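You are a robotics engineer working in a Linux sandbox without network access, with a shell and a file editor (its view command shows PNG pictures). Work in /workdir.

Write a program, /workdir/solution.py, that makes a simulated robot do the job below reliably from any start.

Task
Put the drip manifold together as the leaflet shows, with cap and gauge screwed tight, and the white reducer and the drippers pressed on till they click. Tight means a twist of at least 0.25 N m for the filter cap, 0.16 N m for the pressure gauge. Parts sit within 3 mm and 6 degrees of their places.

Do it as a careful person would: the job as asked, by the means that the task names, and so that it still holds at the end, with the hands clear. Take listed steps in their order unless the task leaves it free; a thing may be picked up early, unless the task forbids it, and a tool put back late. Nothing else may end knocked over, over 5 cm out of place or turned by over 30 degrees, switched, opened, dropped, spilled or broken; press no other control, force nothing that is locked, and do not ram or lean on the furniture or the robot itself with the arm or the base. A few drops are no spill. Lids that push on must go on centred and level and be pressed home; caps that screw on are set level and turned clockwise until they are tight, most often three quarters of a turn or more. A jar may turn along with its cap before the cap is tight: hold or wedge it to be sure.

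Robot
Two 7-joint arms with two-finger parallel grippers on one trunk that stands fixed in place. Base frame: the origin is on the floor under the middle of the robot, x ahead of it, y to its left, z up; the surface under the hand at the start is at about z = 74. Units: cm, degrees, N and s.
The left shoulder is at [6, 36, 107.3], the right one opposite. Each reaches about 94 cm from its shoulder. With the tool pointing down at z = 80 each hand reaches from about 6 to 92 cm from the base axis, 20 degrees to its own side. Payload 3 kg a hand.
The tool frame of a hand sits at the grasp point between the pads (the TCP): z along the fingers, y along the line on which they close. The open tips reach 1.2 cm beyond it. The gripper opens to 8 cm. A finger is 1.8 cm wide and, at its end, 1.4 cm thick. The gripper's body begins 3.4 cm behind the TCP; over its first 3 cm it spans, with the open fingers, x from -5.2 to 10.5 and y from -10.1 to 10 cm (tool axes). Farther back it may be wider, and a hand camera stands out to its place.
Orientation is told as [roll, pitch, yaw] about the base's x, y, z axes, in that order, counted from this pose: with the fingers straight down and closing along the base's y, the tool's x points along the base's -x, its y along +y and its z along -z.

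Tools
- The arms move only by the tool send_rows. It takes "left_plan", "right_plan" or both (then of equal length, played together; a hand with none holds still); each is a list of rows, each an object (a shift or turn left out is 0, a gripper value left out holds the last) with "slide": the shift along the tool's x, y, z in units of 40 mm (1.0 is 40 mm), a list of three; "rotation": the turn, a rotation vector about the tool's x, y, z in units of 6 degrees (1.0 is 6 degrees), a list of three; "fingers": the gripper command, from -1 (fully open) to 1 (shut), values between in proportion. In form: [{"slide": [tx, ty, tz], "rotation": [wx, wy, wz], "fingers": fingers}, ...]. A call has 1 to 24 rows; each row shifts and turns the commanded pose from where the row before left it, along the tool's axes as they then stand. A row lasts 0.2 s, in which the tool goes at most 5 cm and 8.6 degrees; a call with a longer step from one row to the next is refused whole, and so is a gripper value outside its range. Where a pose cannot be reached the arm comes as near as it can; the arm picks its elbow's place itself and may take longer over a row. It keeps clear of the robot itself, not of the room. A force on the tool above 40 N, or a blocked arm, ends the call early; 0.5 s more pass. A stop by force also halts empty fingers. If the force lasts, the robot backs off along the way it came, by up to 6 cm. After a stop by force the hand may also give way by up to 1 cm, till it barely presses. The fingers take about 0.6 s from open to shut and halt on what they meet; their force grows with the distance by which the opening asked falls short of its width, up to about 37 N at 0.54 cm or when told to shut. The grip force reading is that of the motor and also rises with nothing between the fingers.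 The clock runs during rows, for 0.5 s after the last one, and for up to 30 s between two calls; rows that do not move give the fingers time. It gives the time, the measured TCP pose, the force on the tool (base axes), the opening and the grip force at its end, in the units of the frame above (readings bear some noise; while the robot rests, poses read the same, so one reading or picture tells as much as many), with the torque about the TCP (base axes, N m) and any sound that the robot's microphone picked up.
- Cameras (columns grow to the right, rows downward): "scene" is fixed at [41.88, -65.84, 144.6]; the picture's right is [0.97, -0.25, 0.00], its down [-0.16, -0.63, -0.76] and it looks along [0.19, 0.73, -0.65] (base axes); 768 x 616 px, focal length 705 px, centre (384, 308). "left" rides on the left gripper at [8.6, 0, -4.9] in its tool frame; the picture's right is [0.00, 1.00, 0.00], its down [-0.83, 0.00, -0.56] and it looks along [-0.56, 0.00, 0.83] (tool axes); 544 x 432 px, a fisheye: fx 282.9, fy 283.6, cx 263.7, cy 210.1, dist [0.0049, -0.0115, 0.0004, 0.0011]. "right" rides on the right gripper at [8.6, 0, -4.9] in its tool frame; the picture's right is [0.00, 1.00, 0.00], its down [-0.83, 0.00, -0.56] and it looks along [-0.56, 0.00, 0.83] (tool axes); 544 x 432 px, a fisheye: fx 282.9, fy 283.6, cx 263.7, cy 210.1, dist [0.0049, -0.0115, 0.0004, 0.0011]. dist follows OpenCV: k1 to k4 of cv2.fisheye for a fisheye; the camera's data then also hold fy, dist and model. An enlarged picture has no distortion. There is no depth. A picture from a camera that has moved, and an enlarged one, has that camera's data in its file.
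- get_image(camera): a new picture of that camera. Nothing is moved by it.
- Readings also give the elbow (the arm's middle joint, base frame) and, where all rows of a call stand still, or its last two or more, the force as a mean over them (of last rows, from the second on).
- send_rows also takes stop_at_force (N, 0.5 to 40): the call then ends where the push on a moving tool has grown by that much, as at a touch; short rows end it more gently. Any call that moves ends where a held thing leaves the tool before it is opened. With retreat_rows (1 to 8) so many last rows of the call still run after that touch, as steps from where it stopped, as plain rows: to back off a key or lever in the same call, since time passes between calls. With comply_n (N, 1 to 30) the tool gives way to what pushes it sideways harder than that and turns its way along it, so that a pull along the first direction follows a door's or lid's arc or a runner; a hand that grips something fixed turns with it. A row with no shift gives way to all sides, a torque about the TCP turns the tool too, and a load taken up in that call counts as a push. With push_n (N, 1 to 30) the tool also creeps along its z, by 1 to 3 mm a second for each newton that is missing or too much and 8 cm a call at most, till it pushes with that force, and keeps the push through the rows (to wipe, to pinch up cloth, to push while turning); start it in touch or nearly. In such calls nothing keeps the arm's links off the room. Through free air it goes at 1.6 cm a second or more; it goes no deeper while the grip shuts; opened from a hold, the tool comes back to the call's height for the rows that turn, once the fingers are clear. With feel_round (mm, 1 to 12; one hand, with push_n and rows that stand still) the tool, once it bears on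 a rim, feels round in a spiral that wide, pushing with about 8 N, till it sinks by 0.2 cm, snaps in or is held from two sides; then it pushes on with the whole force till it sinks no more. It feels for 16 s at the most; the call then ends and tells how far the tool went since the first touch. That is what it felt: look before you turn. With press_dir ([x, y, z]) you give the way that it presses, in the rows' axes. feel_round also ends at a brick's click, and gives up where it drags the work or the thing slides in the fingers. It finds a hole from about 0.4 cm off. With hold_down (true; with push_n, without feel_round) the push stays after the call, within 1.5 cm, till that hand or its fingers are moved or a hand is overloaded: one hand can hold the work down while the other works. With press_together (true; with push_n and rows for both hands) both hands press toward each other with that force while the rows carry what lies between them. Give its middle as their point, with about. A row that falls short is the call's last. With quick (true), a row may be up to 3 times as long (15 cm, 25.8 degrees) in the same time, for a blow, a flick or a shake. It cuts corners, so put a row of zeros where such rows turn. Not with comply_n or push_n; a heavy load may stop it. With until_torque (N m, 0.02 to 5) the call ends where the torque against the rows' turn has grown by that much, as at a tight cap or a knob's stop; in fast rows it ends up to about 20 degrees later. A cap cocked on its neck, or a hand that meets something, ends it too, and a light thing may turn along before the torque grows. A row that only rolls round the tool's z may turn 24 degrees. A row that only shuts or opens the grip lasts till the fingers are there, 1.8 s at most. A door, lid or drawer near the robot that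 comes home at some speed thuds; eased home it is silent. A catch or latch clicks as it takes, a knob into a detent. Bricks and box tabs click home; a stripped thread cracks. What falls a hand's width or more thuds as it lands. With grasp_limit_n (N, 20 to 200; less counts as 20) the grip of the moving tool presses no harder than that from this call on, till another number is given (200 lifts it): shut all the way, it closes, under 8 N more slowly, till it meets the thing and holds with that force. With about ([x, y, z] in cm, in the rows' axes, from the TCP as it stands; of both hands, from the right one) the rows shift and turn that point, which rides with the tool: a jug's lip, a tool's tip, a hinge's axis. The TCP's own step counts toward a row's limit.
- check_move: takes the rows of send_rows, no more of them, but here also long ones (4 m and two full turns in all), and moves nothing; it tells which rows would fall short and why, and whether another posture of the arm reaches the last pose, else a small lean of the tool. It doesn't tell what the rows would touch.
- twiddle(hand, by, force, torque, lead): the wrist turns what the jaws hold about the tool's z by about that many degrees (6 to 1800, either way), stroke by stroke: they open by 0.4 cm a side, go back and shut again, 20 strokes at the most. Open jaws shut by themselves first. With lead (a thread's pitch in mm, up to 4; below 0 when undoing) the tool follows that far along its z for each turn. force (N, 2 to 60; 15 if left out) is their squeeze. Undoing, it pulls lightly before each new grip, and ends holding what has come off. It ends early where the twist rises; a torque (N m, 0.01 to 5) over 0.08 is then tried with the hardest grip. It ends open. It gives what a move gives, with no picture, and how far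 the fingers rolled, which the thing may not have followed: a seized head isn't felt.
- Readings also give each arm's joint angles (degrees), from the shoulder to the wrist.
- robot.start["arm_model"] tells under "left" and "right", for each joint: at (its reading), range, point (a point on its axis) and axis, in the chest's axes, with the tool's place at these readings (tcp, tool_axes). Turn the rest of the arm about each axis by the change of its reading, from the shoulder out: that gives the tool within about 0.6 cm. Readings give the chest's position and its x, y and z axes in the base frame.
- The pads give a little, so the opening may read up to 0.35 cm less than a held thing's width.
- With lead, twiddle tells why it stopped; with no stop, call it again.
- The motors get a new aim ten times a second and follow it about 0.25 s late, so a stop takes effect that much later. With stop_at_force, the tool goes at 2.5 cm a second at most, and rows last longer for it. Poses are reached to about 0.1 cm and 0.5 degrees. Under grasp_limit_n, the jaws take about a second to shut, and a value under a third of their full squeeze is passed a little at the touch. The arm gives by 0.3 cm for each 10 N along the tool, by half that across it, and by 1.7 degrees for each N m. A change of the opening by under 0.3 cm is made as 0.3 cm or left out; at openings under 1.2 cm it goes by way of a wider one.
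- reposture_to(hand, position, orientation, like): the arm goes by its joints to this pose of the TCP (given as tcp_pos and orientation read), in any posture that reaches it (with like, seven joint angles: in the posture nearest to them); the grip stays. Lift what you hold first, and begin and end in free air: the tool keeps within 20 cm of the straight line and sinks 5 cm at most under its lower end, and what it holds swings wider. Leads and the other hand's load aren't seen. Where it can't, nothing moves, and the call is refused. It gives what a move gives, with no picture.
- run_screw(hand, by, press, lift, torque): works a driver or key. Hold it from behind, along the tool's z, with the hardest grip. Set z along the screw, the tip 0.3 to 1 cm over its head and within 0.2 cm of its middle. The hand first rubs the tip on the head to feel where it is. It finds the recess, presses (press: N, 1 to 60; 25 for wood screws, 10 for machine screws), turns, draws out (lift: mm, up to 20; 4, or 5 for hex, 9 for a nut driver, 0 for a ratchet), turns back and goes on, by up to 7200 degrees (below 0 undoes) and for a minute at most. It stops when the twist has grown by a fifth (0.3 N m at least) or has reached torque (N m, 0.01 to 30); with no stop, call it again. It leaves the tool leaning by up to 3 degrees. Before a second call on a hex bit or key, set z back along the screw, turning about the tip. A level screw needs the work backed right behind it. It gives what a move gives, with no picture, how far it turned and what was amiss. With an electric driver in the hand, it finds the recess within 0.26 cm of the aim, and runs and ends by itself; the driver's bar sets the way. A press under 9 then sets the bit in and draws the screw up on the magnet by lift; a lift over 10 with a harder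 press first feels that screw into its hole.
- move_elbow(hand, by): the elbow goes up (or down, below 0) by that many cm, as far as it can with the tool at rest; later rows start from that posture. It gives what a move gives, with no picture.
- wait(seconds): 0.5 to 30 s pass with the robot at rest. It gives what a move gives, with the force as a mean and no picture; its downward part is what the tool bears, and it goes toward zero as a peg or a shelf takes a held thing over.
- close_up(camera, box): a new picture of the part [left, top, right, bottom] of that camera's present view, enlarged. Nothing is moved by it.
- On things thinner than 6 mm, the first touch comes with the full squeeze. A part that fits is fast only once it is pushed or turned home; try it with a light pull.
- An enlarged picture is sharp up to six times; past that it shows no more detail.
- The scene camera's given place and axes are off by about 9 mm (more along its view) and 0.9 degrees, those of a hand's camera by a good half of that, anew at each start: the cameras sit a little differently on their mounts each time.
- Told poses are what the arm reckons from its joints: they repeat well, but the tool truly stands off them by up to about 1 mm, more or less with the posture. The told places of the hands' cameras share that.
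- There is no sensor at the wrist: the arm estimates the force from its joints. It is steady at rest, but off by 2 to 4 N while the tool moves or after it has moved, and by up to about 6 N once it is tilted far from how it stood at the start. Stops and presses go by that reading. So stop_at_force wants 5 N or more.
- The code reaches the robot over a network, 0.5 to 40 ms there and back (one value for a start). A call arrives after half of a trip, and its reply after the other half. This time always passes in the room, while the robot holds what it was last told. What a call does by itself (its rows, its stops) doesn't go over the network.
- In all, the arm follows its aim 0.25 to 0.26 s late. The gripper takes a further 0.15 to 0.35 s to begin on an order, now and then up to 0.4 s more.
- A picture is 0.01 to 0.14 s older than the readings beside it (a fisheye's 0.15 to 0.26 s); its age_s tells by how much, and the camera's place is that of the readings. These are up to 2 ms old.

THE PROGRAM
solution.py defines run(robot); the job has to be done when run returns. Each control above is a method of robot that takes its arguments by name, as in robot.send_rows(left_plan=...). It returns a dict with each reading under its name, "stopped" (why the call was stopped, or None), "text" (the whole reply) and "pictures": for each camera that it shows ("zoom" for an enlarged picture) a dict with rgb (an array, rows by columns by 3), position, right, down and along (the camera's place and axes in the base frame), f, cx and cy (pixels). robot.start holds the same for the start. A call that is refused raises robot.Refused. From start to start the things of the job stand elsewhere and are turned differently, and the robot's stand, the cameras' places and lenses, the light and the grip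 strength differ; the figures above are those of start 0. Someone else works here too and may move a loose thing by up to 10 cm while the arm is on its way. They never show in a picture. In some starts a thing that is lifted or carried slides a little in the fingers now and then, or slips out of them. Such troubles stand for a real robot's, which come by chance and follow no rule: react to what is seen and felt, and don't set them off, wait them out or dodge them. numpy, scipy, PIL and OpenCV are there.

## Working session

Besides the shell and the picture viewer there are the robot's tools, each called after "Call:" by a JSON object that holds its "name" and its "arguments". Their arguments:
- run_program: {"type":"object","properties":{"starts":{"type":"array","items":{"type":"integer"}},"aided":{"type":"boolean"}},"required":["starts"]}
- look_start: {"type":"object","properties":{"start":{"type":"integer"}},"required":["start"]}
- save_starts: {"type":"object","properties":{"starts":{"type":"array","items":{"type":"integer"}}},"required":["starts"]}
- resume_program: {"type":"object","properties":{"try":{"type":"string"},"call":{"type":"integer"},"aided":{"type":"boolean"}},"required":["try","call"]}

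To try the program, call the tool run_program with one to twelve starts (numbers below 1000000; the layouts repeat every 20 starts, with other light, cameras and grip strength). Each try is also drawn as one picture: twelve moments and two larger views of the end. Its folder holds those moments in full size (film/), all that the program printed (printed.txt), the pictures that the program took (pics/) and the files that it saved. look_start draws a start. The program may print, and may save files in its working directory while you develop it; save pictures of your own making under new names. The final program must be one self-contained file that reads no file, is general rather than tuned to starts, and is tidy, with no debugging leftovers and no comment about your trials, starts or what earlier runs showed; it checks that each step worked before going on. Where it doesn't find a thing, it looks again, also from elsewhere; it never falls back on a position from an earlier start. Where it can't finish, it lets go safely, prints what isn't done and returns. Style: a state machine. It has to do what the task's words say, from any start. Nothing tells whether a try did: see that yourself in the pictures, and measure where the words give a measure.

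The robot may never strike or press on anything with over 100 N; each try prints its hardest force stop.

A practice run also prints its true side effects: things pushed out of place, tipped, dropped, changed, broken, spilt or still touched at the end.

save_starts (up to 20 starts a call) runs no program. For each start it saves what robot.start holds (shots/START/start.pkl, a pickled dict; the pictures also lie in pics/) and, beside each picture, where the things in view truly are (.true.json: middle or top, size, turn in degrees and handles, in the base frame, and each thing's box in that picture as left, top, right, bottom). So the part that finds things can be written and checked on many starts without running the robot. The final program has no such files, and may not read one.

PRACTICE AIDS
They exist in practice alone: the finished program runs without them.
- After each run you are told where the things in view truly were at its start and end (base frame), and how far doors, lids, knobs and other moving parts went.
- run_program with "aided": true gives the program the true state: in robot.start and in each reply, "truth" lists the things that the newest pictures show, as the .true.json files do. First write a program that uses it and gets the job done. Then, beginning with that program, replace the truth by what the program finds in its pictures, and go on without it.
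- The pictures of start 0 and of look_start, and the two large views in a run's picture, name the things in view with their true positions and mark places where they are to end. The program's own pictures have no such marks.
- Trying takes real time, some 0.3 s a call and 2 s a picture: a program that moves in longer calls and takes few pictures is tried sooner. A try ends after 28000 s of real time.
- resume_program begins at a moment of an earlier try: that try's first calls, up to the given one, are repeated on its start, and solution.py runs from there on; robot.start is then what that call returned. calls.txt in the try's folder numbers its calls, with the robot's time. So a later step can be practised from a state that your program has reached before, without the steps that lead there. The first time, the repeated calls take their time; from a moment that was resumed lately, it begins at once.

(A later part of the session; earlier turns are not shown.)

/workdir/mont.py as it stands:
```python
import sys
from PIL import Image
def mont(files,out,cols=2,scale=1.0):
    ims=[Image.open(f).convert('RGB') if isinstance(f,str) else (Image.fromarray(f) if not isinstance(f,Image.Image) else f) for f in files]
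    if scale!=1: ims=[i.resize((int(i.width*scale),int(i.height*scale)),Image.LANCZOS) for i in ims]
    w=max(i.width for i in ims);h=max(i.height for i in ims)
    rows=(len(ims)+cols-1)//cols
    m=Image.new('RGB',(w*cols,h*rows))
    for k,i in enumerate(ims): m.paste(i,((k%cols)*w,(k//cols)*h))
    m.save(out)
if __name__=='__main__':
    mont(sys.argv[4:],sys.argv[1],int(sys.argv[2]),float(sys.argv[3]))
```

```bash
cd /workdir && ls && cat dev.py && cat src/10_geom.py src/20_view.py
```

```text
dev.py
exp
mont.py
pics
runs
shots
solution.py
src
start0
t1.py
t2.py
t3.py
t4.py
t5.py
t5b.py
v
import pickle, glob, json, sys, numpy as np, cv2
from mont import mont
np.set_printoptions(precision=3, suppress=True, linewidth=200)
for f in sorted(glob.glob('/workdir/src/[0-9]*.py')): exec(compile(open(f).read(),f,'exec'))
def draw(view,shape,q,im=None,col=(255,0,255),k=1):
    if im is None: im=cv2.resize(np.clip(view.rgb,0,255).astype(np.uint8),None,fx=k,fy=k,interpolation=cv2.INTER_CUBIC)
    uv=view.pixels(q)
    for c,a,b,t,n in shape.outline(uv,3):
        P=q[a]*(1-t)+q[b]*t
        if not len(P): continue
        ok=view.shows(view.camera(P))
        for (u,v),o in zip((view.pixels(P)+0.5)*k-0.5,ok):
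            if abs(u)<5000 and abs(v)<5000: cv2.circle(im,(int(round(u*16)),int(round(v*16))),int(max(10,np.ptp(uv,axis=0).max()*k*16/300)),col if o else (0,255,255),-1,cv2.LINE_AA,4)
    return im
def crop(im,uv,pad=20,size=384):
    lo=uv.min(0)-pad;hi=uv.max(0)+pad;c=(lo+hi)/2;s=(hi-lo).max()/size
    M=np.array([[s,0,c[0]-s*size/2],[0,s,c[1]-s*size/2]])
    return cv2.warpAffine(im,M,(size,size),flags=cv2.INTER_LINEAR|cv2.WARP_INVERSE_MAP)
def shots(run):
    S=pickle.load(open(f'/workdir/runs/{run}/shots.pkl','rb'))
    return S
def mkview(s,hand=None,screens=True):
    p=dict(s); p['rgb']=cv2.imdecode(s['png'],1)
    h=None
    if s['cam']!='scene':
        h=hand or Hand(s['cam'],1 if s['cam']=='left' else -1)
        if hand is None: h.mount=Frame(*s['mount']); h.gain=s['gain']
        a,b,w=s['poses'][s['cam']]; h.pose=Frame(a,b); h.width=w
    v=View(p,h,[Box(Frame(a,b),-h_,h_) for a,b,h_ in s['screens']] if screens else [])
    v.poses={h:Frame(a,b) for h,(a,b,w) in s['poses'].items()}; v.widths={h:w for h,(a,b,w) in s['poses'].items()}; v.cam=s['cam']; v.who=s['who']
    return v
def truth(start):
    T={}
    for c in ['scene','left','right']:
        for t in json.load(open(f'/workdir/shots/{start%20}/pics/000_{c}.true.json'))['things']: T[(t['name'],tuple(t['centre']))]=t
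    return list(T.values())
import copy
import math
from collections import namedtuple

import cv2
import numpy as np
from scipy.optimize import least_squares
from scipy.spatial.transform import Rotation

# ---------------------------------------------------------------- frames and solids

EX, EY, EZ = np.eye(3)
FINGERS_DOWN = np.diag([-1.0, 1.0, -1.0])


def unit(v):
    return np.asarray(v, float) / np.linalg.norm(v)


def turn(axis, degrees):
    return Rotation.from_rotvec(unit(axis) * math.radians(degrees)).as_matrix()


def spin(vector):
    """The rotation for a rotation vector in degrees."""
    return cv2.Rodrigues(np.radians(np.asarray(vector, float)))[0]


def angle_between(a, b):
    return math.degrees(math.atan2(np.linalg.norm(np.cross(a, b)), np.dot(a, b)))


def swing(a, b):
    """The shortest rotation that takes direction a to direction b."""
    axis = np.cross(a, b)
    if np.linalg.norm(axis) < 1e-9:
        return np.eye(3) if np.dot(a, b) > 0 else turn(np.cross(a, [0.3, 0.5, 0.8]), 180)
    return turn(axis, angle_between(a, b))


def aim(yaw=0.0, tilt=0.0, lean=0.0):
    """Tool axes, counted from fingers down; a positive tilt raises the hand's camera."""
    return turn(EZ, yaw) @ FINGERS_DOWN @ turn(EY, tilt) @ turn(EX, lean)


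class Frame:
    """A place p and axes R (as columns)."""

    def __init__(self, p=(0, 0, 0), R=None):
        self.p = np.array(p, float)
        self.R = np.eye(3) if R is None else np.array(R, float)

    def __call__(self, points):
        return np.asarray(points, float) @ self.R.T + self.p

    def __matmul__(self, other):
        return Frame(self(other.p), self.R @ other.R)

    def local(self, points):
        return (np.asarray(points, float) - self.p) @ self.R

    def inverse(self):
        return Frame(-self.p @ self.R, self.R.T)

    def moved(self, shift):
        return Frame(self.p + shift, self.R)

    def slid(self, shift):
        return Frame(self(shift), self.R)

    @property
    def axis(self):
        return self.R[:, 2]


def flat_frame(x, y, z, yaw):
    return Frame((x, y, z), turn(EZ, yaw))


def ring_points(radius, z, at=(0, 0), count=48):
    a = np.arange(count) * 2 * math.pi / count
    return np.c_[at[0] + radius * np.cos(a), at[1] + radius * np.sin(a), np.full(count, float(z))]


def lathe(profile, at=(0, 0)):
    """Points of a convex round solid, from (radius, z) pairs."""
    return np.vstack([ring_points(r, z, at) for r, z in profile])


def corners(low, high):
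    return np.array([[x, y, z] for x in (low[0], high[0]) for y in (low[1], high[1])
                     for z in (low[2], high[2])], float)


class Box:
    def __init__(self, frame, low, high):
        low, high = np.array(low, float), np.array(high, float)
        self.frame, self.half = frame.slid((low + high) / 2), abs(high - low) / 2

    def distance(self, points):
        d = abs(self.frame.local(points)) - self.half
        return np.linalg.norm(np.maximum(d, 0), axis=-1) + np.minimum(d.max(-1), 0)

    def hides(self, eye, points):
        """Which of the points lie behind the box as seen from the eye."""
        start = self.frame.local(eye)
        way = self.frame.local(points) - start
        way[abs(way) < 1e-9] = 1e-9
        a, b = (-self.half - start) / way, (self.half - start) / way
        enter, leave = np.minimum(a, b).max(-1), np.maximum(a, b).min(-1)
        return (enter < leave) & (enter > 0) & (enter < 1)


class Cylinder(Box):
    def __init__(self, frame, radius, bottom, top):
        super().__init__(frame, (-radius, -radius, bottom), (radius, radius, top))

    def distance(self, points):
        q = self.frame.local(points)
        r, z = np.hypot(q[..., 0], q[..., 1]) - self.half[0], abs(q[..., 2]) - self.half[2]
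        return np.hypot(np.maximum(r, 0), np.maximum(z, 0)) + np.minimum(np.maximum(r, z), 0)


# ---------------------------------------------------------------- pictures and model fitting

class View:
    """A picture, its camera, and the solids that may hide things in it."""

    def __init__(self, picture, hand=None, screens=()):
        if hand:
            self.hand, self.tool, self.camera = hand, hand.pose, hand.pose @ hand.mount
        else:
            self.hand, self.tool = None, None
            self.camera = Frame(picture["position"], np.c_[picture["right"], picture["down"], picture["along"]])
        self.rgb = picture["rgb"] * np.array(hand.gain if hand else (1, 1, 1), np.float32)
        self.f = np.array([picture["f"], picture.get("fy", picture["f"])])
        self.middle = np.array([picture["cx"], picture["cy"]]) - 0.5
        self.lens = picture["dist"] if picture.get("model") == "fisheye" else None
        self.size = np.array(picture["rgb"].shape[1::-1])
        self.screens = list(screens)
        self.maps = {}

    def unscreened(self):
        twin = copy.copy(self)
        twin.screens = []
        return twin

    def bend(self, a):
        k, s = self.lens, a * a
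        return a * (1 + s * (k[0] + s * (k[1] + s * (k[2] + s * k[3]))))

    def pixels(self, q):
        """Pixels of points given in the camera's axes."""
        if self.lens is None:
            return q[..., :2] / np.maximum(q[..., 2:], 1e-3) * self.f + self.middle
        r = np.linalg.norm(q[..., :2], axis=-1, keepdims=True) + 1e-12
        return q[..., :2] / r * self.bend(np.arctan2(r, q[..., 2:])) * self.f + self.middle

    def project(self, points):
        return self.pixels(self.camera.local(points))

    def rays(self, pixels):
        q = (np.asarray(pixels, float) - self.middle) / self.f
        if self.lens is None:
            return np.concatenate([q, np.ones_like(q[..., :1])], -1) @ self.camera.R.T
        r = np.linalg.norm(q, axis=-1, keepdims=True) + 1e-12
        a = r
        for _ in range(3):
            a = a + r - self.bend(a)
        return np.concatenate([q / r * np.sin(a), np.cos(a)], -1) @ self.camera.R.T

    def on_level(self, pixels, z):
        rays = self.rays(pixels)
        return self.camera.p + rays * (z - self.camera.p[2]) / np.minimum(rays[..., 2:], -1e-3)

    def shows(self, points, margin=3):
        points = np.atleast_2d(points)
        q = self.camera.local(points)
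        uv = self.pixels(q)
        seen = (uv > margin).all(-1) & (uv < self.size - 1 - margin).all(-1)
        seen &= q[..., 2] > 0.55 * np.linalg.norm(q, axis=-1)
        for screen in self.screens:
            seen &= ~screen.hides(self.camera.p, points)
        return seen

    def map(self, colour):
        """How much each pixel has of a colour; over 1 where it clearly has it."""
        if colour not in self.maps:
            r, g, b = cv2.split(cv2.GaussianBlur(self.rgb, (0, 0), 0.7))
            self.maps[colour] = COLOURS[colour](r, g, b, (r + g + b) / 3 + 25).astype(np.float32)
        return self.maps[colour]

    def sample(self, colour, pixels):
        uv = np.asarray(pixels, np.float32).reshape(-1, pixels.shape[-2], 2)
        values = cv2.remap(self.map(colour), uv, None, cv2.INTER_LINEAR, borderMode=cv2.BORDER_REPLICATE)
        return values.reshape(pixels.shape[:-1])


COLOURS = {
    "red": lambda r, g, b, s: (r - 1.5 * g + 0.5 * b) / s / 0.42,
    "green": lambda r, g, b, s: (g - np.maximum(r, b)) / s / 0.24,
    "yellow": lambda r, g, b, s: (np.minimum(r, 1.25 * g) - b - np.maximum(r - 1.6 * g, 0)) / s / 0.62,
    "blue": lambda r, g, b, s: (b - 0.5 * r - 0.5 * g) / s / 0.27,
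    "white": lambda r, g, b, s: (np.minimum(r, b) - 100) / 55,
    "light": lambda r, g, b, s: (s - 75) / 40,
    "dark": lambda r, g, b, s: (110 - s) / 22,
    "warm": lambda r, g, b, s: (r - 0.5 * g - 0.5 * b) / s / 0.1,
}

Piece = namedtuple("Piece", "points colour")
Fit = namedtuple("Fit", "x support count error")


class Shape:
    """Convex pieces; their joint outline is what a picture shows. A piece of no colour only hides."""

    def __init__(self, pieces):
        self.pieces = pieces
        self.points = np.vstack([piece.points for piece in pieces])
        self.starts = np.cumsum([0] + [len(piece.points) for piece in pieces])

    def hulls(self, uv):
        return [a + cv2.convexHull(uv[a:b].astype(np.float32), returnPoints=False)[:, 0]
                for a, b in zip(self.starts, self.starts[1:])]

    def outline(self, uv, spacing):
        """For each piece: its colour, samples of its free outline as blends of two points, their normals."""
        hulls = self.hulls(uv)
        sides = [uv[np.roll(h, -1)] - uv[h] for h in hulls]
        lengths = [np.linalg.norm(s, axis=1) + 1e-9 for s in sides]
        normals = [np.c_[s[:, 1], -s[:, 0]] / n[:, None] for s, n in zip(sides, lengths)]
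        for i, (piece, hull) in enumerate(zip(self.pieces, hulls)):
            if piece.colour is None or len(hull) < 3:
                continue
            run = np.r_[0, np.cumsum(lengths[i])]
            at = np.linspace(0, run[-1], int(np.clip(run[-1] / spacing, 12, 90)), endpoint=False)
            side = np.searchsorted(run, at, side="right") - 1
            a, b, t = hull[side], np.roll(hull, -1)[side], ((at - run[side]) / lengths[i][side])[:, None]
            spot = uv[a] * (1 - t) + uv[b] * t + 1.5 * normals[i][side]
            free = np.ones(len(at), bool)
            for j, other in enumerate(hulls):
                if j != i and len(other) > 2:
                    free &= (spot @ normals[j].T - (uv[other] * normals[j]).sum(1)).max(1) > 0.5
            yield piece.colour, a[free], b[free], t[free], normals[i][side][free]


def find_edges(view, colour, spots, normals, reach):
    """Along each normal: how far off the colour ends, and how sharply."""
    steps = np.arange(-reach - 2, reach + 2.1, 0.5)
    lines = spots[:, None] + steps[None, :, None] * normals[:, None]
    across = normals[:, None, ::-1] * [1, -1]
    values = sum(view.sample(colour, lines + k * across) for k in (-1.0, 0.0, 1.0)) / 3
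    drop, steps = values[:, :-6] - values[:, 6:], steps[3:-3]
    best = np.clip(np.argmax(drop * (1 - 0.5 * (steps / steps[-1]) ** 2), axis=1), 1, len(steps) - 2)
    before, peak, after = (drop[np.arange(len(best)), best + k] for k in (-1, 0, 1))
    bias = np.clip((after - before) / np.maximum(4 * peak - 2 * before - 2 * after, 1e-6), -1, 1)
    return steps[best] + 0.5 * bias, peak


def fit(shape, place, x, spread, views, reaches):
    """Move the shape's outline onto the edges in the views.

    place(x, view) gives the shape's points in the camera's axes; spread tells how far each of x may be
    off; reaches tells, round by round, how far (cm) edges are looked for.
    """
    x = first = np.array(x, float)
    spread = np.array(spread, float)
    support, count, error = 0.0, 0, 9.0
    for reach in reaches:
        marks, count = [], 0
        for view in views:
            q = place(x, view)
            scale = view.f[0] / np.linalg.norm(q.mean(0))
            uv, found = view.pixels(q), []
            for colour, a, b, t, normals in shape.outline(uv, max(3.0, 0.1 * scale)):
                spots = q[a] * (1 - t) + q[b] * t
                seen = view.shows(view.camera(spots)) if len(a) else np.zeros(0, bool)
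                if seen.any():
                    a, b, t, normals, spots = a[seen], b[seen], t[seen], normals[seen], view.pixels(spots[seen])
                    off, sharp = find_edges(view, colour, spots, normals, max(2.5, round(reach * scale)))
                    weight = np.clip((sharp - 0.1) / 0.25, 0, 1)
                    found.append((a, b, t, normals, (spots * normals).sum(1) + off, weight))
                    count += len(a)
            if found:
                marks.append((view, max(0.7, reach * scale / 6), *map(np.concatenate, zip(*found))))
        if count < 8:
            return Fit(x, 0.0, count, 9.0)

        def misses(x):
            out = []
            for view, _, a, b, t, normals, edge, _ in marks:
                q = place(x, view)
                out.append((view.pixels(q[a] * (1 - t) + q[b] * t) * normals).sum(1) - edge)
            return np.concatenate(out)

        weights = np.concatenate([m[-1] for m in marks])
        slack = np.concatenate([np.full(len(m[-1]), m[1]) for m in marks])
        here = misses(x)
        slope = np.stack([(misses(x + d) - here) / 1e-3 for d in 1e-3 * np.eye(len(x))], 1)
        step = np.zeros(len(x))
        for soft in (3, 2, 1, 1, 1, 1):
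            w = weights / (1 + ((here + slope @ step) / (soft * slack)) ** 2) / slack ** 2 / 4
            normal = slope.T @ (slope * w[:, None]) + np.diag(spread ** -2.0)
            step = -np.linalg.solve(normal, slope.T @ (w * here) + (x - first) / spread ** 2)
        x = x + step
        left = abs(here + slope @ step)
        good = (weights > 0.3) & (left < 2.2 * slack)
        support, error = good.mean(), float(np.sqrt(np.mean(left[good] ** 2))) if good.any() else 9.0
    return Fit(x, support, count, error)
```

```bash
cd /workdir && cat src/30_rig.py src/40_manifold.py exp/hook.py exp/e3.py
```

```text
# ---------------------------------------------------------------- the robot

TABLE = 74.0
TABLE_COLOUR = np.array([108.0, 123.0, 114.0])
TRAVEL_Z = 93.0
FINGERTIP = 1.2
ARM_SPAN = 71.9
CAMERA = Frame((8.6, 0, -4.86), turn(EY, -34.2) @ turn(EZ, 90))
HAND_BODY = [((-2.2, -10.3, -6.5), (2.2, 10.3, -3.4)), ((-3.1, -10.3, -11.3), (3.1, 10.3, -6.5)),
             ((-5.3, -1.8, -8.4), (-2.2, 1.8, -4.3)), ((7.4, -1.4, -8.8), (11.2, 1.4, -5.1)),
             ((3.1, -0.7, -10.5), (7.4, 0.7, -7.0)), ((-4.8, -9.5, -16.0), (4.8, 9.5, -11.3)),
             ((-5.5, -5.5, -26.0), (5.5, 5.5, -16.0))]
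FINGER = [((-0.9, 0.0, -0.65), (0.9, 1.45, FINGERTIP)), ((-1.0, 0.7, -1.7), (1.0, 2.1, -0.65)),
          ((-1.05, 1.2, -3.4), (1.05, 2.65, -1.7))]


def finger_spans(width):
    return [((low[0], side * (width / 2 + low[1]), low[2]), (high[0], side * (width / 2 + high[1]), high[2]))
            for side in (1, -1) for low, high in FINGER]


def skin(spans, pitch):
    """Points all over the faces of boxes."""
    points = []
    for low, high in spans:
        ticks = [np.linspace(a, b, math.ceil(abs(b - a) / pitch) + 1) for a, b in zip(low, high)]
        grid = np.stack(np.meshgrid(*ticks, indexing="ij"), -1).reshape(-1, 3)
        points.append(grid[(np.isclose(grid, low) | np.isclose(grid, high)).any(1)])
    return np.vstack(points)


BODY_SKIN = np.vstack([skin(HAND_BODY[:4], 0.9), skin(HAND_BODY[4:], 2.0)])


class Trouble(Exception):
    """A step did not go as planned."""


class Hand:
    def __init__(self, name, side):
        self.name, self.side = name, side
        self.shoulder = np.array([6.0, 36.0 * side, 107.3])
        self.mount, self.gain = CAMERA, np.ones(3)
        self.pose, self.width, self.force, self.joints = Frame(), 8.0, np.zeros(3), np.zeros(7)
        self.manifold = None
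        self.park = Frame((46, 44 * side, 104), aim())

    def bearing(self, point):
        return math.degrees(math.atan2(point[1] - self.shoulder[1], point[0] - self.shoulder[0]))

    def twist(self, pose):
        """The tool's turn about its own z, counted from the middle of what the wrist allows."""
        upright = swing(pose.axis, -EZ) @ pose.R
        yaw = math.degrees(math.atan2(-upright[1, 0], -upright[0, 0]))
        return (yaw - self.bearing(pose.p) + 45 * self.side + 180) % 360 - 180

    def slack(self, pose):
        """By how many cm the arm could stretch farther at this pose."""
        way = pose((0, 0, -20.7)) - self.shoulder
        along = way @ pose.axis
        return ARM_SPAN - math.hypot(along, math.sqrt(max(way @ way - along ** 2, 0)) - 8.8)

    def reaches(self, pose, slack=0.7):
        return slack < self.slack(pose) < 45 and abs(self.twist(pose)) < 155

    def solids(self, pad=0.0):
        spans = finger_spans(self.width) + HAND_BODY
        return [Box(self.pose, np.minimum(a, b) - pad, np.maximum(a, b) + pad) for a, b in spans]

    def path(self, start, goal, step, sweep):
        """Poses from start to goal, easing in and out; the wrist turns the way that it is free to."""
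        leans = [Rotation.from_matrix(swing(-EZ, f.axis)).as_rotvec(degrees=True) for f in (start, goal)]
        yaws = [self.twist(f) + self.bearing(f.p) - 45 * self.side for f in (start, goal)]
        degrees = math.hypot(np.linalg.norm(leans[1] - leans[0]), yaws[1] - yaws[0])
        count = max(np.linalg.norm(goal.p - start.p) / step, degrees / sweep)
        speeds = np.ones(max(1, math.ceil(count)))
        if count > 1.5:
            speeds = np.r_[0.3, 0.7, speeds[1:], 0.6, 0.2]
        return [Frame(start.p + t * (goal.p - start.p),
                      spin(leans[0] + t * (leans[1] - leans[0])) @ aim(yaws[0] + t * (yaws[1] - yaws[0])))
                for t in np.cumsum(speeds) / speeds.sum()]


def rows_along(start, poses):
    rows = []
    for pose in poses:
        step = start.inverse() @ pose
        rotation = Rotation.from_matrix(step.R).as_rotvec(degrees=True)
        rows.append({"slide": (step.p / 4).tolist(), "rotation": (rotation / 6).tolist()})
        start = pose
    return rows


class Rig:
    """The two arms and their cameras."""

    def __init__(self, robot):
        self.robot = robot
        self.left, self.right = Hand("left", 1), Hand("right", -1)
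        self.hands = (self.left, self.right)
        self.read(robot.start)

    def other(self, hand):
        return self.right if hand is self.left else self.left

    def read(self, reply):
        for hand in self.hands:
            axes = Rotation.from_euler("xyz", reply[hand.name + "_orientation"], degrees=True).as_matrix()
            hand.pose = Frame(reply[hand.name + "_tcp_pos"], axes @ FINGERS_DOWN)
            hand.width = reply[hand.name + "_grip_width"]
            hand.force = np.array(reply[hand.name + "_force"])
            hand.moment = np.array(reply[hand.name + "_moment"])
            hand.joints = np.array(reply[hand.name + "_joint angles"])
        return reply

    def send(self, plans, **options):
        """Play rows for one hand or both, 24 at a time."""
        length = max(len(rows) for rows in plans.values())
        for i in range(0, length, 24):
            share = {hand.name + "_plan": (rows + [{}] * length)[:length][i:i + 24] for hand, rows in plans.items()}
            reply = self.read(self.robot.send_rows(**share, **options))
            if reply["stopped"]:
                break
        return reply

    def plan(self, hand, goals, step=3.5, sweep=7.0):
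        poses = [hand.pose]
        for goal in goals:
            poses += hand.path(poses[-1], goal, step, sweep)
        return rows_along(hand.pose, poses[1:])

    def move(self, hand, *goals, step=3.5, sweep=7.0, rest=1, **options):
        return self.send({hand: self.plan(hand, goals, step, sweep) + [{}] * rest}, **options)

    def grip(self, hand, width, **options):
        return self.send({hand: [{"fingers": float(np.clip(1 - width / 4, -1, 1))}]}, **options)

    def wait(self, seconds):
        return self.read(self.robot.wait(seconds=seconds))

    def view(self, hand, picture, screens=()):
        own = hand.solids(0.08)[:6] if hand else self.left.solids(0.5)
        other = self.other(hand).solids(0.1) if hand else self.right.solids(0.5)
        return View(picture, hand, [*own, *other, *screens])

    def look(self, hand, screens=()):
        return self.view(hand, self.robot.get_image(camera=hand.name)["pictures"][hand.name], screens)

    def zoom(self, hand, points, screens=()):
        """An enlarged picture that holds the points."""
        lens = View(self.robot.start["pictures"][hand.name], hand)
        uv = lens.project(points)
        low, high = np.clip(uv.min(0) - 4, 0, lens.size - 30), np.clip(uv.max(0) + 4, 30, lens.size)
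        reply = self.robot.close_up(camera=hand.name, box=[*map(float, low), *map(float, high)])
        return self.view(hand, reply["pictures"]["zoom"], screens)


def facing(target, yaw, tilt, distance):
    """The tool pose whose camera looks at the target."""
    axes = aim(yaw, tilt)
    return Frame(target - axes @ CAMERA((0, 0, distance)), axes)


# ---------------------------------------------------------------- the manifold and the cameras' mounts

SOCKET_TOP = 5.9
SOCKETS = np.array([(x, y, SOCKET_TOP) for x in (2.2, -2.2) for y in (4.2, 0.0, -4.2)])
STUD_Y, HOUSING_Y, NIPPLE_Y = 9.6, 15.8, 21.8
SOCKET_RIM = Shape([Piece(ring_points(1.0, 0), "light")])
PADS = Shape([Piece(np.vstack([corners((-0.92, 4 * side, -0.495), (0.92, 4.875 * side, 0.865)),
                               corners((-0.585, 4 * side, -0.495), (0.585, 4.875 * side, FINGERTIP))]), "dark")
              for side in (1, -1)])


def level_grid(middle, half, pitch, z):
    xs, ys = (m + np.arange(-round(h / pitch), round(h / pitch) + 1) * pitch for m, h in zip(middle, half))
    return np.stack(np.meshgrid(xs, ys, [z], indexing="ij"), -1)[:, :, 0]


def match_sockets(view, middle, half, yaws, pitch):
    """Where the six light rings show best: (likeness, frame)."""
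    grid = level_grid(middle, np.add(half, 6.5), pitch, TABLE + SOCKET_TOP)
    picture = np.clip(view.sample("light", view.project(grid)), -0.5, 3)
    picture[~view.shows(grid.reshape(-1, 3), 0).reshape(picture.shape)] = 1
    patch, best = level_grid((0, 0), (6.5, 6.5), pitch, SOCKET_TOP), (0.0, None)
    for yaw in yaws:
        gap = np.linalg.norm(patch[:, :, None] - SOCKETS @ turn(EZ, yaw).T, axis=-1).min(-1)
        inside = (abs(patch @ turn(EZ, yaw))[..., :2] < (3.5, 5.5)).all(-1)
        pattern = cv2.GaussianBlur(((gap > 0.5) & (gap < 1.0)).astype(np.float32), (0, 0), 0.15 / pitch)
        likeness = cv2.matchTemplate(picture, pattern, cv2.TM_CCOEFF_NORMED, mask=inside.astype(np.float32))
        likeness[~(abs(likeness) < 1)] = 0
        spot = np.array(np.unravel_index(likeness.argmax(), likeness.shape)) + len(patch) // 2
        if likeness.max() > best[0]:
            best = (float(likeness.max()), flat_frame(*grid[tuple(spot)][:2], TABLE, yaw))
    return best


def yaw_of(frame):
    return math.degrees(math.atan2(frame.R[1, 0], frame.R[0, 0]))


def socket_marks(view, manifold):
    """The pixels of the sockets' middles in a close view, as (view, socket, pixel)."""
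    _, frame = match_sockets(view, manifold.p[:2], (2.5, 2.5), yaw_of(manifold) + np.arange(-3, 4, 1.5), 0.07)
    marks = []
    for socket in SOCKETS if frame else ():
        found = fit(SOCKET_RIM, lambda x, v: v.camera.local(SOCKET_RIM.points * x[2] + frame(socket) + (*x[:2], 0)),
                    (0, 0, 1), (0.3, 0.3, 0.1), [view], (0.3, 0.2, 0.1, 0.06))
        if found.support > 0.75 and found.count > 20 and abs(found.x[2] - 1) < 0.09:
            marks.append((view, socket, view.project(frame(socket) + (*found.x[:2], 0))))
    return marks


def pad_marks(views, mount):
    """The pixels of the open pads' middles in wide views, as (view, place on the tool, pixel)."""
    def seat(x):
        return mount.inverse() @ Frame(x[:3], turn(CAMERA.axis, x[3]))

    views = [view.unscreened() for view in views]
    found = fit(PADS, lambda x, v: seat(x)(PADS.points), np.zeros(4), (0.3, 0.3, 0.3, 1), views,
                (0.4, 0.3, 0.2, 0.15, 0.1, 0.06))
    if found.support < 0.6:
        return []
    return [(views[0], spot, views[0].pixels(seat(found.x)(spot))) for spot in ((0, 4.4, 0.3), (0, -4.4, 0.3))]


def solve_mount(sockets, pads, manifold):
    """The camera's true seat on the hand and the manifold's frame, with the misfit in cm."""
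    views = list({id(view): view for view, _, _ in sockets}.values())
    first = np.r_[np.zeros(6), manifold.p[:2], TABLE, yaw_of(manifold), np.zeros(3 * len(views))]
    spread = np.r_[0.6, 0.6, 0.6, 0.6, 0.6, 0.6, 5, 5, 0.06, 10, np.full(3 * len(views), 0.05)]

    def misses(x):
        mount, frame = CAMERA @ Frame(x[:3], spin(x[3:6])), flat_frame(*x[6:10])
        cameras = [(view.tool @ mount).moved(shift) for view, shift in zip(views, x[10:].reshape(-1, 3))]
        gaps = [(view.pixels(cameras[views.index(view)].local(frame(spot))) - pixel) / view.f * 25
                for view, spot, pixel in sockets]
        gaps += [(view.pixels(mount.local(spot)) - pixel) / view.f * 10 for view, spot, pixel in pads]
        return np.r_[np.ravel(gaps) / 0.01, (x - first) / spread]

    result = least_squares(misses, first)
    x = result.x
    return CAMERA @ Frame(x[:3], spin(x[3:6])), flat_frame(*x[6:10]), 0.01 * np.std(result.fun[:-len(first)])


def colour_gain(view):
    """Gains that give the table its usual colour."""
    grid = level_grid((55, view.camera.p[1]), (18, 25), 1.0, TABLE).reshape(-1, 3)
    u, v = view.project(grid[view.shows(grid)]).astype(int).T
    return np.clip(TABLE_COLOUR / np.median(view.rgb[v, u], axis=0), 0.6, 1.6)


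import pickle, time
np.set_printoptions(precision=2, suppress=True, linewidth=200)
SHOTS = []
_view = Rig.view
def _saving(self, hand, picture, screens=()):
    v = _view(self, hand, picture, screens)
    import sys
    f = sys._getframe(1); names = []
    while f and len(names) < 5: names.append(f.f_code.co_name); f = f.f_back
    ok, png = cv2.imencode('.png', picture['rgb'])
    SHOTS.append(dict({k: x for k, x in picture.items() if k != 'rgb'}, png=png, cam=hand.name if hand else 'scene', who=names, mount=(hand.mount.p, hand.mount.R) if hand else None,
                      gain=hand.gain if hand else np.ones(3), poses={h.name: (h.pose.p, h.pose.R, h.width) for h in self.hands}, screens=[(s.frame.p, s.frame.R, s.half) for s in v.screens], time=LAST.get('time')))
    return v
Rig.view = _saving
LAST = {}
_read = Rig.read
def _reading(self, reply):
    LAST.clear(); LAST.update(reply)
    return _read(self, reply)
Rig.read = _reading
def dump(): pickle.dump(SHOTS, open('shots.pkl', 'wb'))
def say(h, tag=''):
    r = LAST; h = h.name
    extra = {k: v for k, v in r.items() if not k.startswith(('left_', 'right_', 'chest', 'left j', 'right j')) and k not in ('text', 'time', 'truth', 'pictures', 'arm_model') and v}
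    print(tag, 't', r['time'], r[h + '_tcp_pos'], r[h + '_orientation'], 'F', r[h + '_force'], 'M', r[h + '_moment'], 'w', r[h + '_grip_width'], r[h + '_gripper_force'], extra or '')
def run(robot):
    rig = Rig(robot); views = []
    for h in rig.hands:
        h.gain = colour_gain(View(robot.start['pictures'][h.name], h))
        views.append(rig.view(h, robot.start['pictures'][h.name]))
    rig.view(None, robot.start['pictures']['scene'])
    for x, y, z, yaw, tilt in [(56, 17, 108, 0, 12), (52, 42, 106, 0, 18), (73, 40, 106, -25, 0)]:
        rig.send({h: rig.plan(h, [Frame((x, y * h.side, z), aim(yaw * h.side, tilt))]) + [{}] * 2 for h in rig.hands})
        views += [rig.look(h) for h in rig.hands]
    rig.send({h: rig.plan(h, [h.park]) for h in rig.hands})
    found = [match_sockets(v, (70, -5), (18, 30), range(-12, 13, 4), 0.2) for v in views]
    man = max(found, key=lambda f: f[0])[1]
    for h in rig.hands:
        marks = []
        target = man((0, 0, SOCKET_TOP)); b = h.bearing(target)
        for yaw, tilt, dist in [(-60, 5, 24), (0, 18, 24), (60, 5, 24)]:
            for k in range(30):
                pose = facing(target, b + yaw * (1 - k / 40), tilt - k, dist + k * 0.5)
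                if h.reaches(pose, 1.5) and pose.p[2] > 91: break
            rig.move(h, pose, rest=3)
            v = rig.zoom(h, man(corners((-5, -7, 5.9), (5, 7, 5.9)))); m = socket_marks(v, man); marks += m
            if yaw: rig.look(h)
        mount, man, err = solve_mount(marks, [], man)
        pads = pad_marks([v for v in views if v.hand is h], mount)
        h.mount, h.manifold, err = solve_mount(marks, pads, man); man = h.manifold
        print(len(marks), len(pads), man.p, round(yaw_of(man), 2), round(err, 3), end=' ')
        rig.move(h, h.park)
    pickle.dump({h.name: (h.mount.p, h.mount.R, h.manifold.p, h.manifold.R, h.gain) for h in rig.hands}, open('calib.pkl', 'wb'))
    dump()
```

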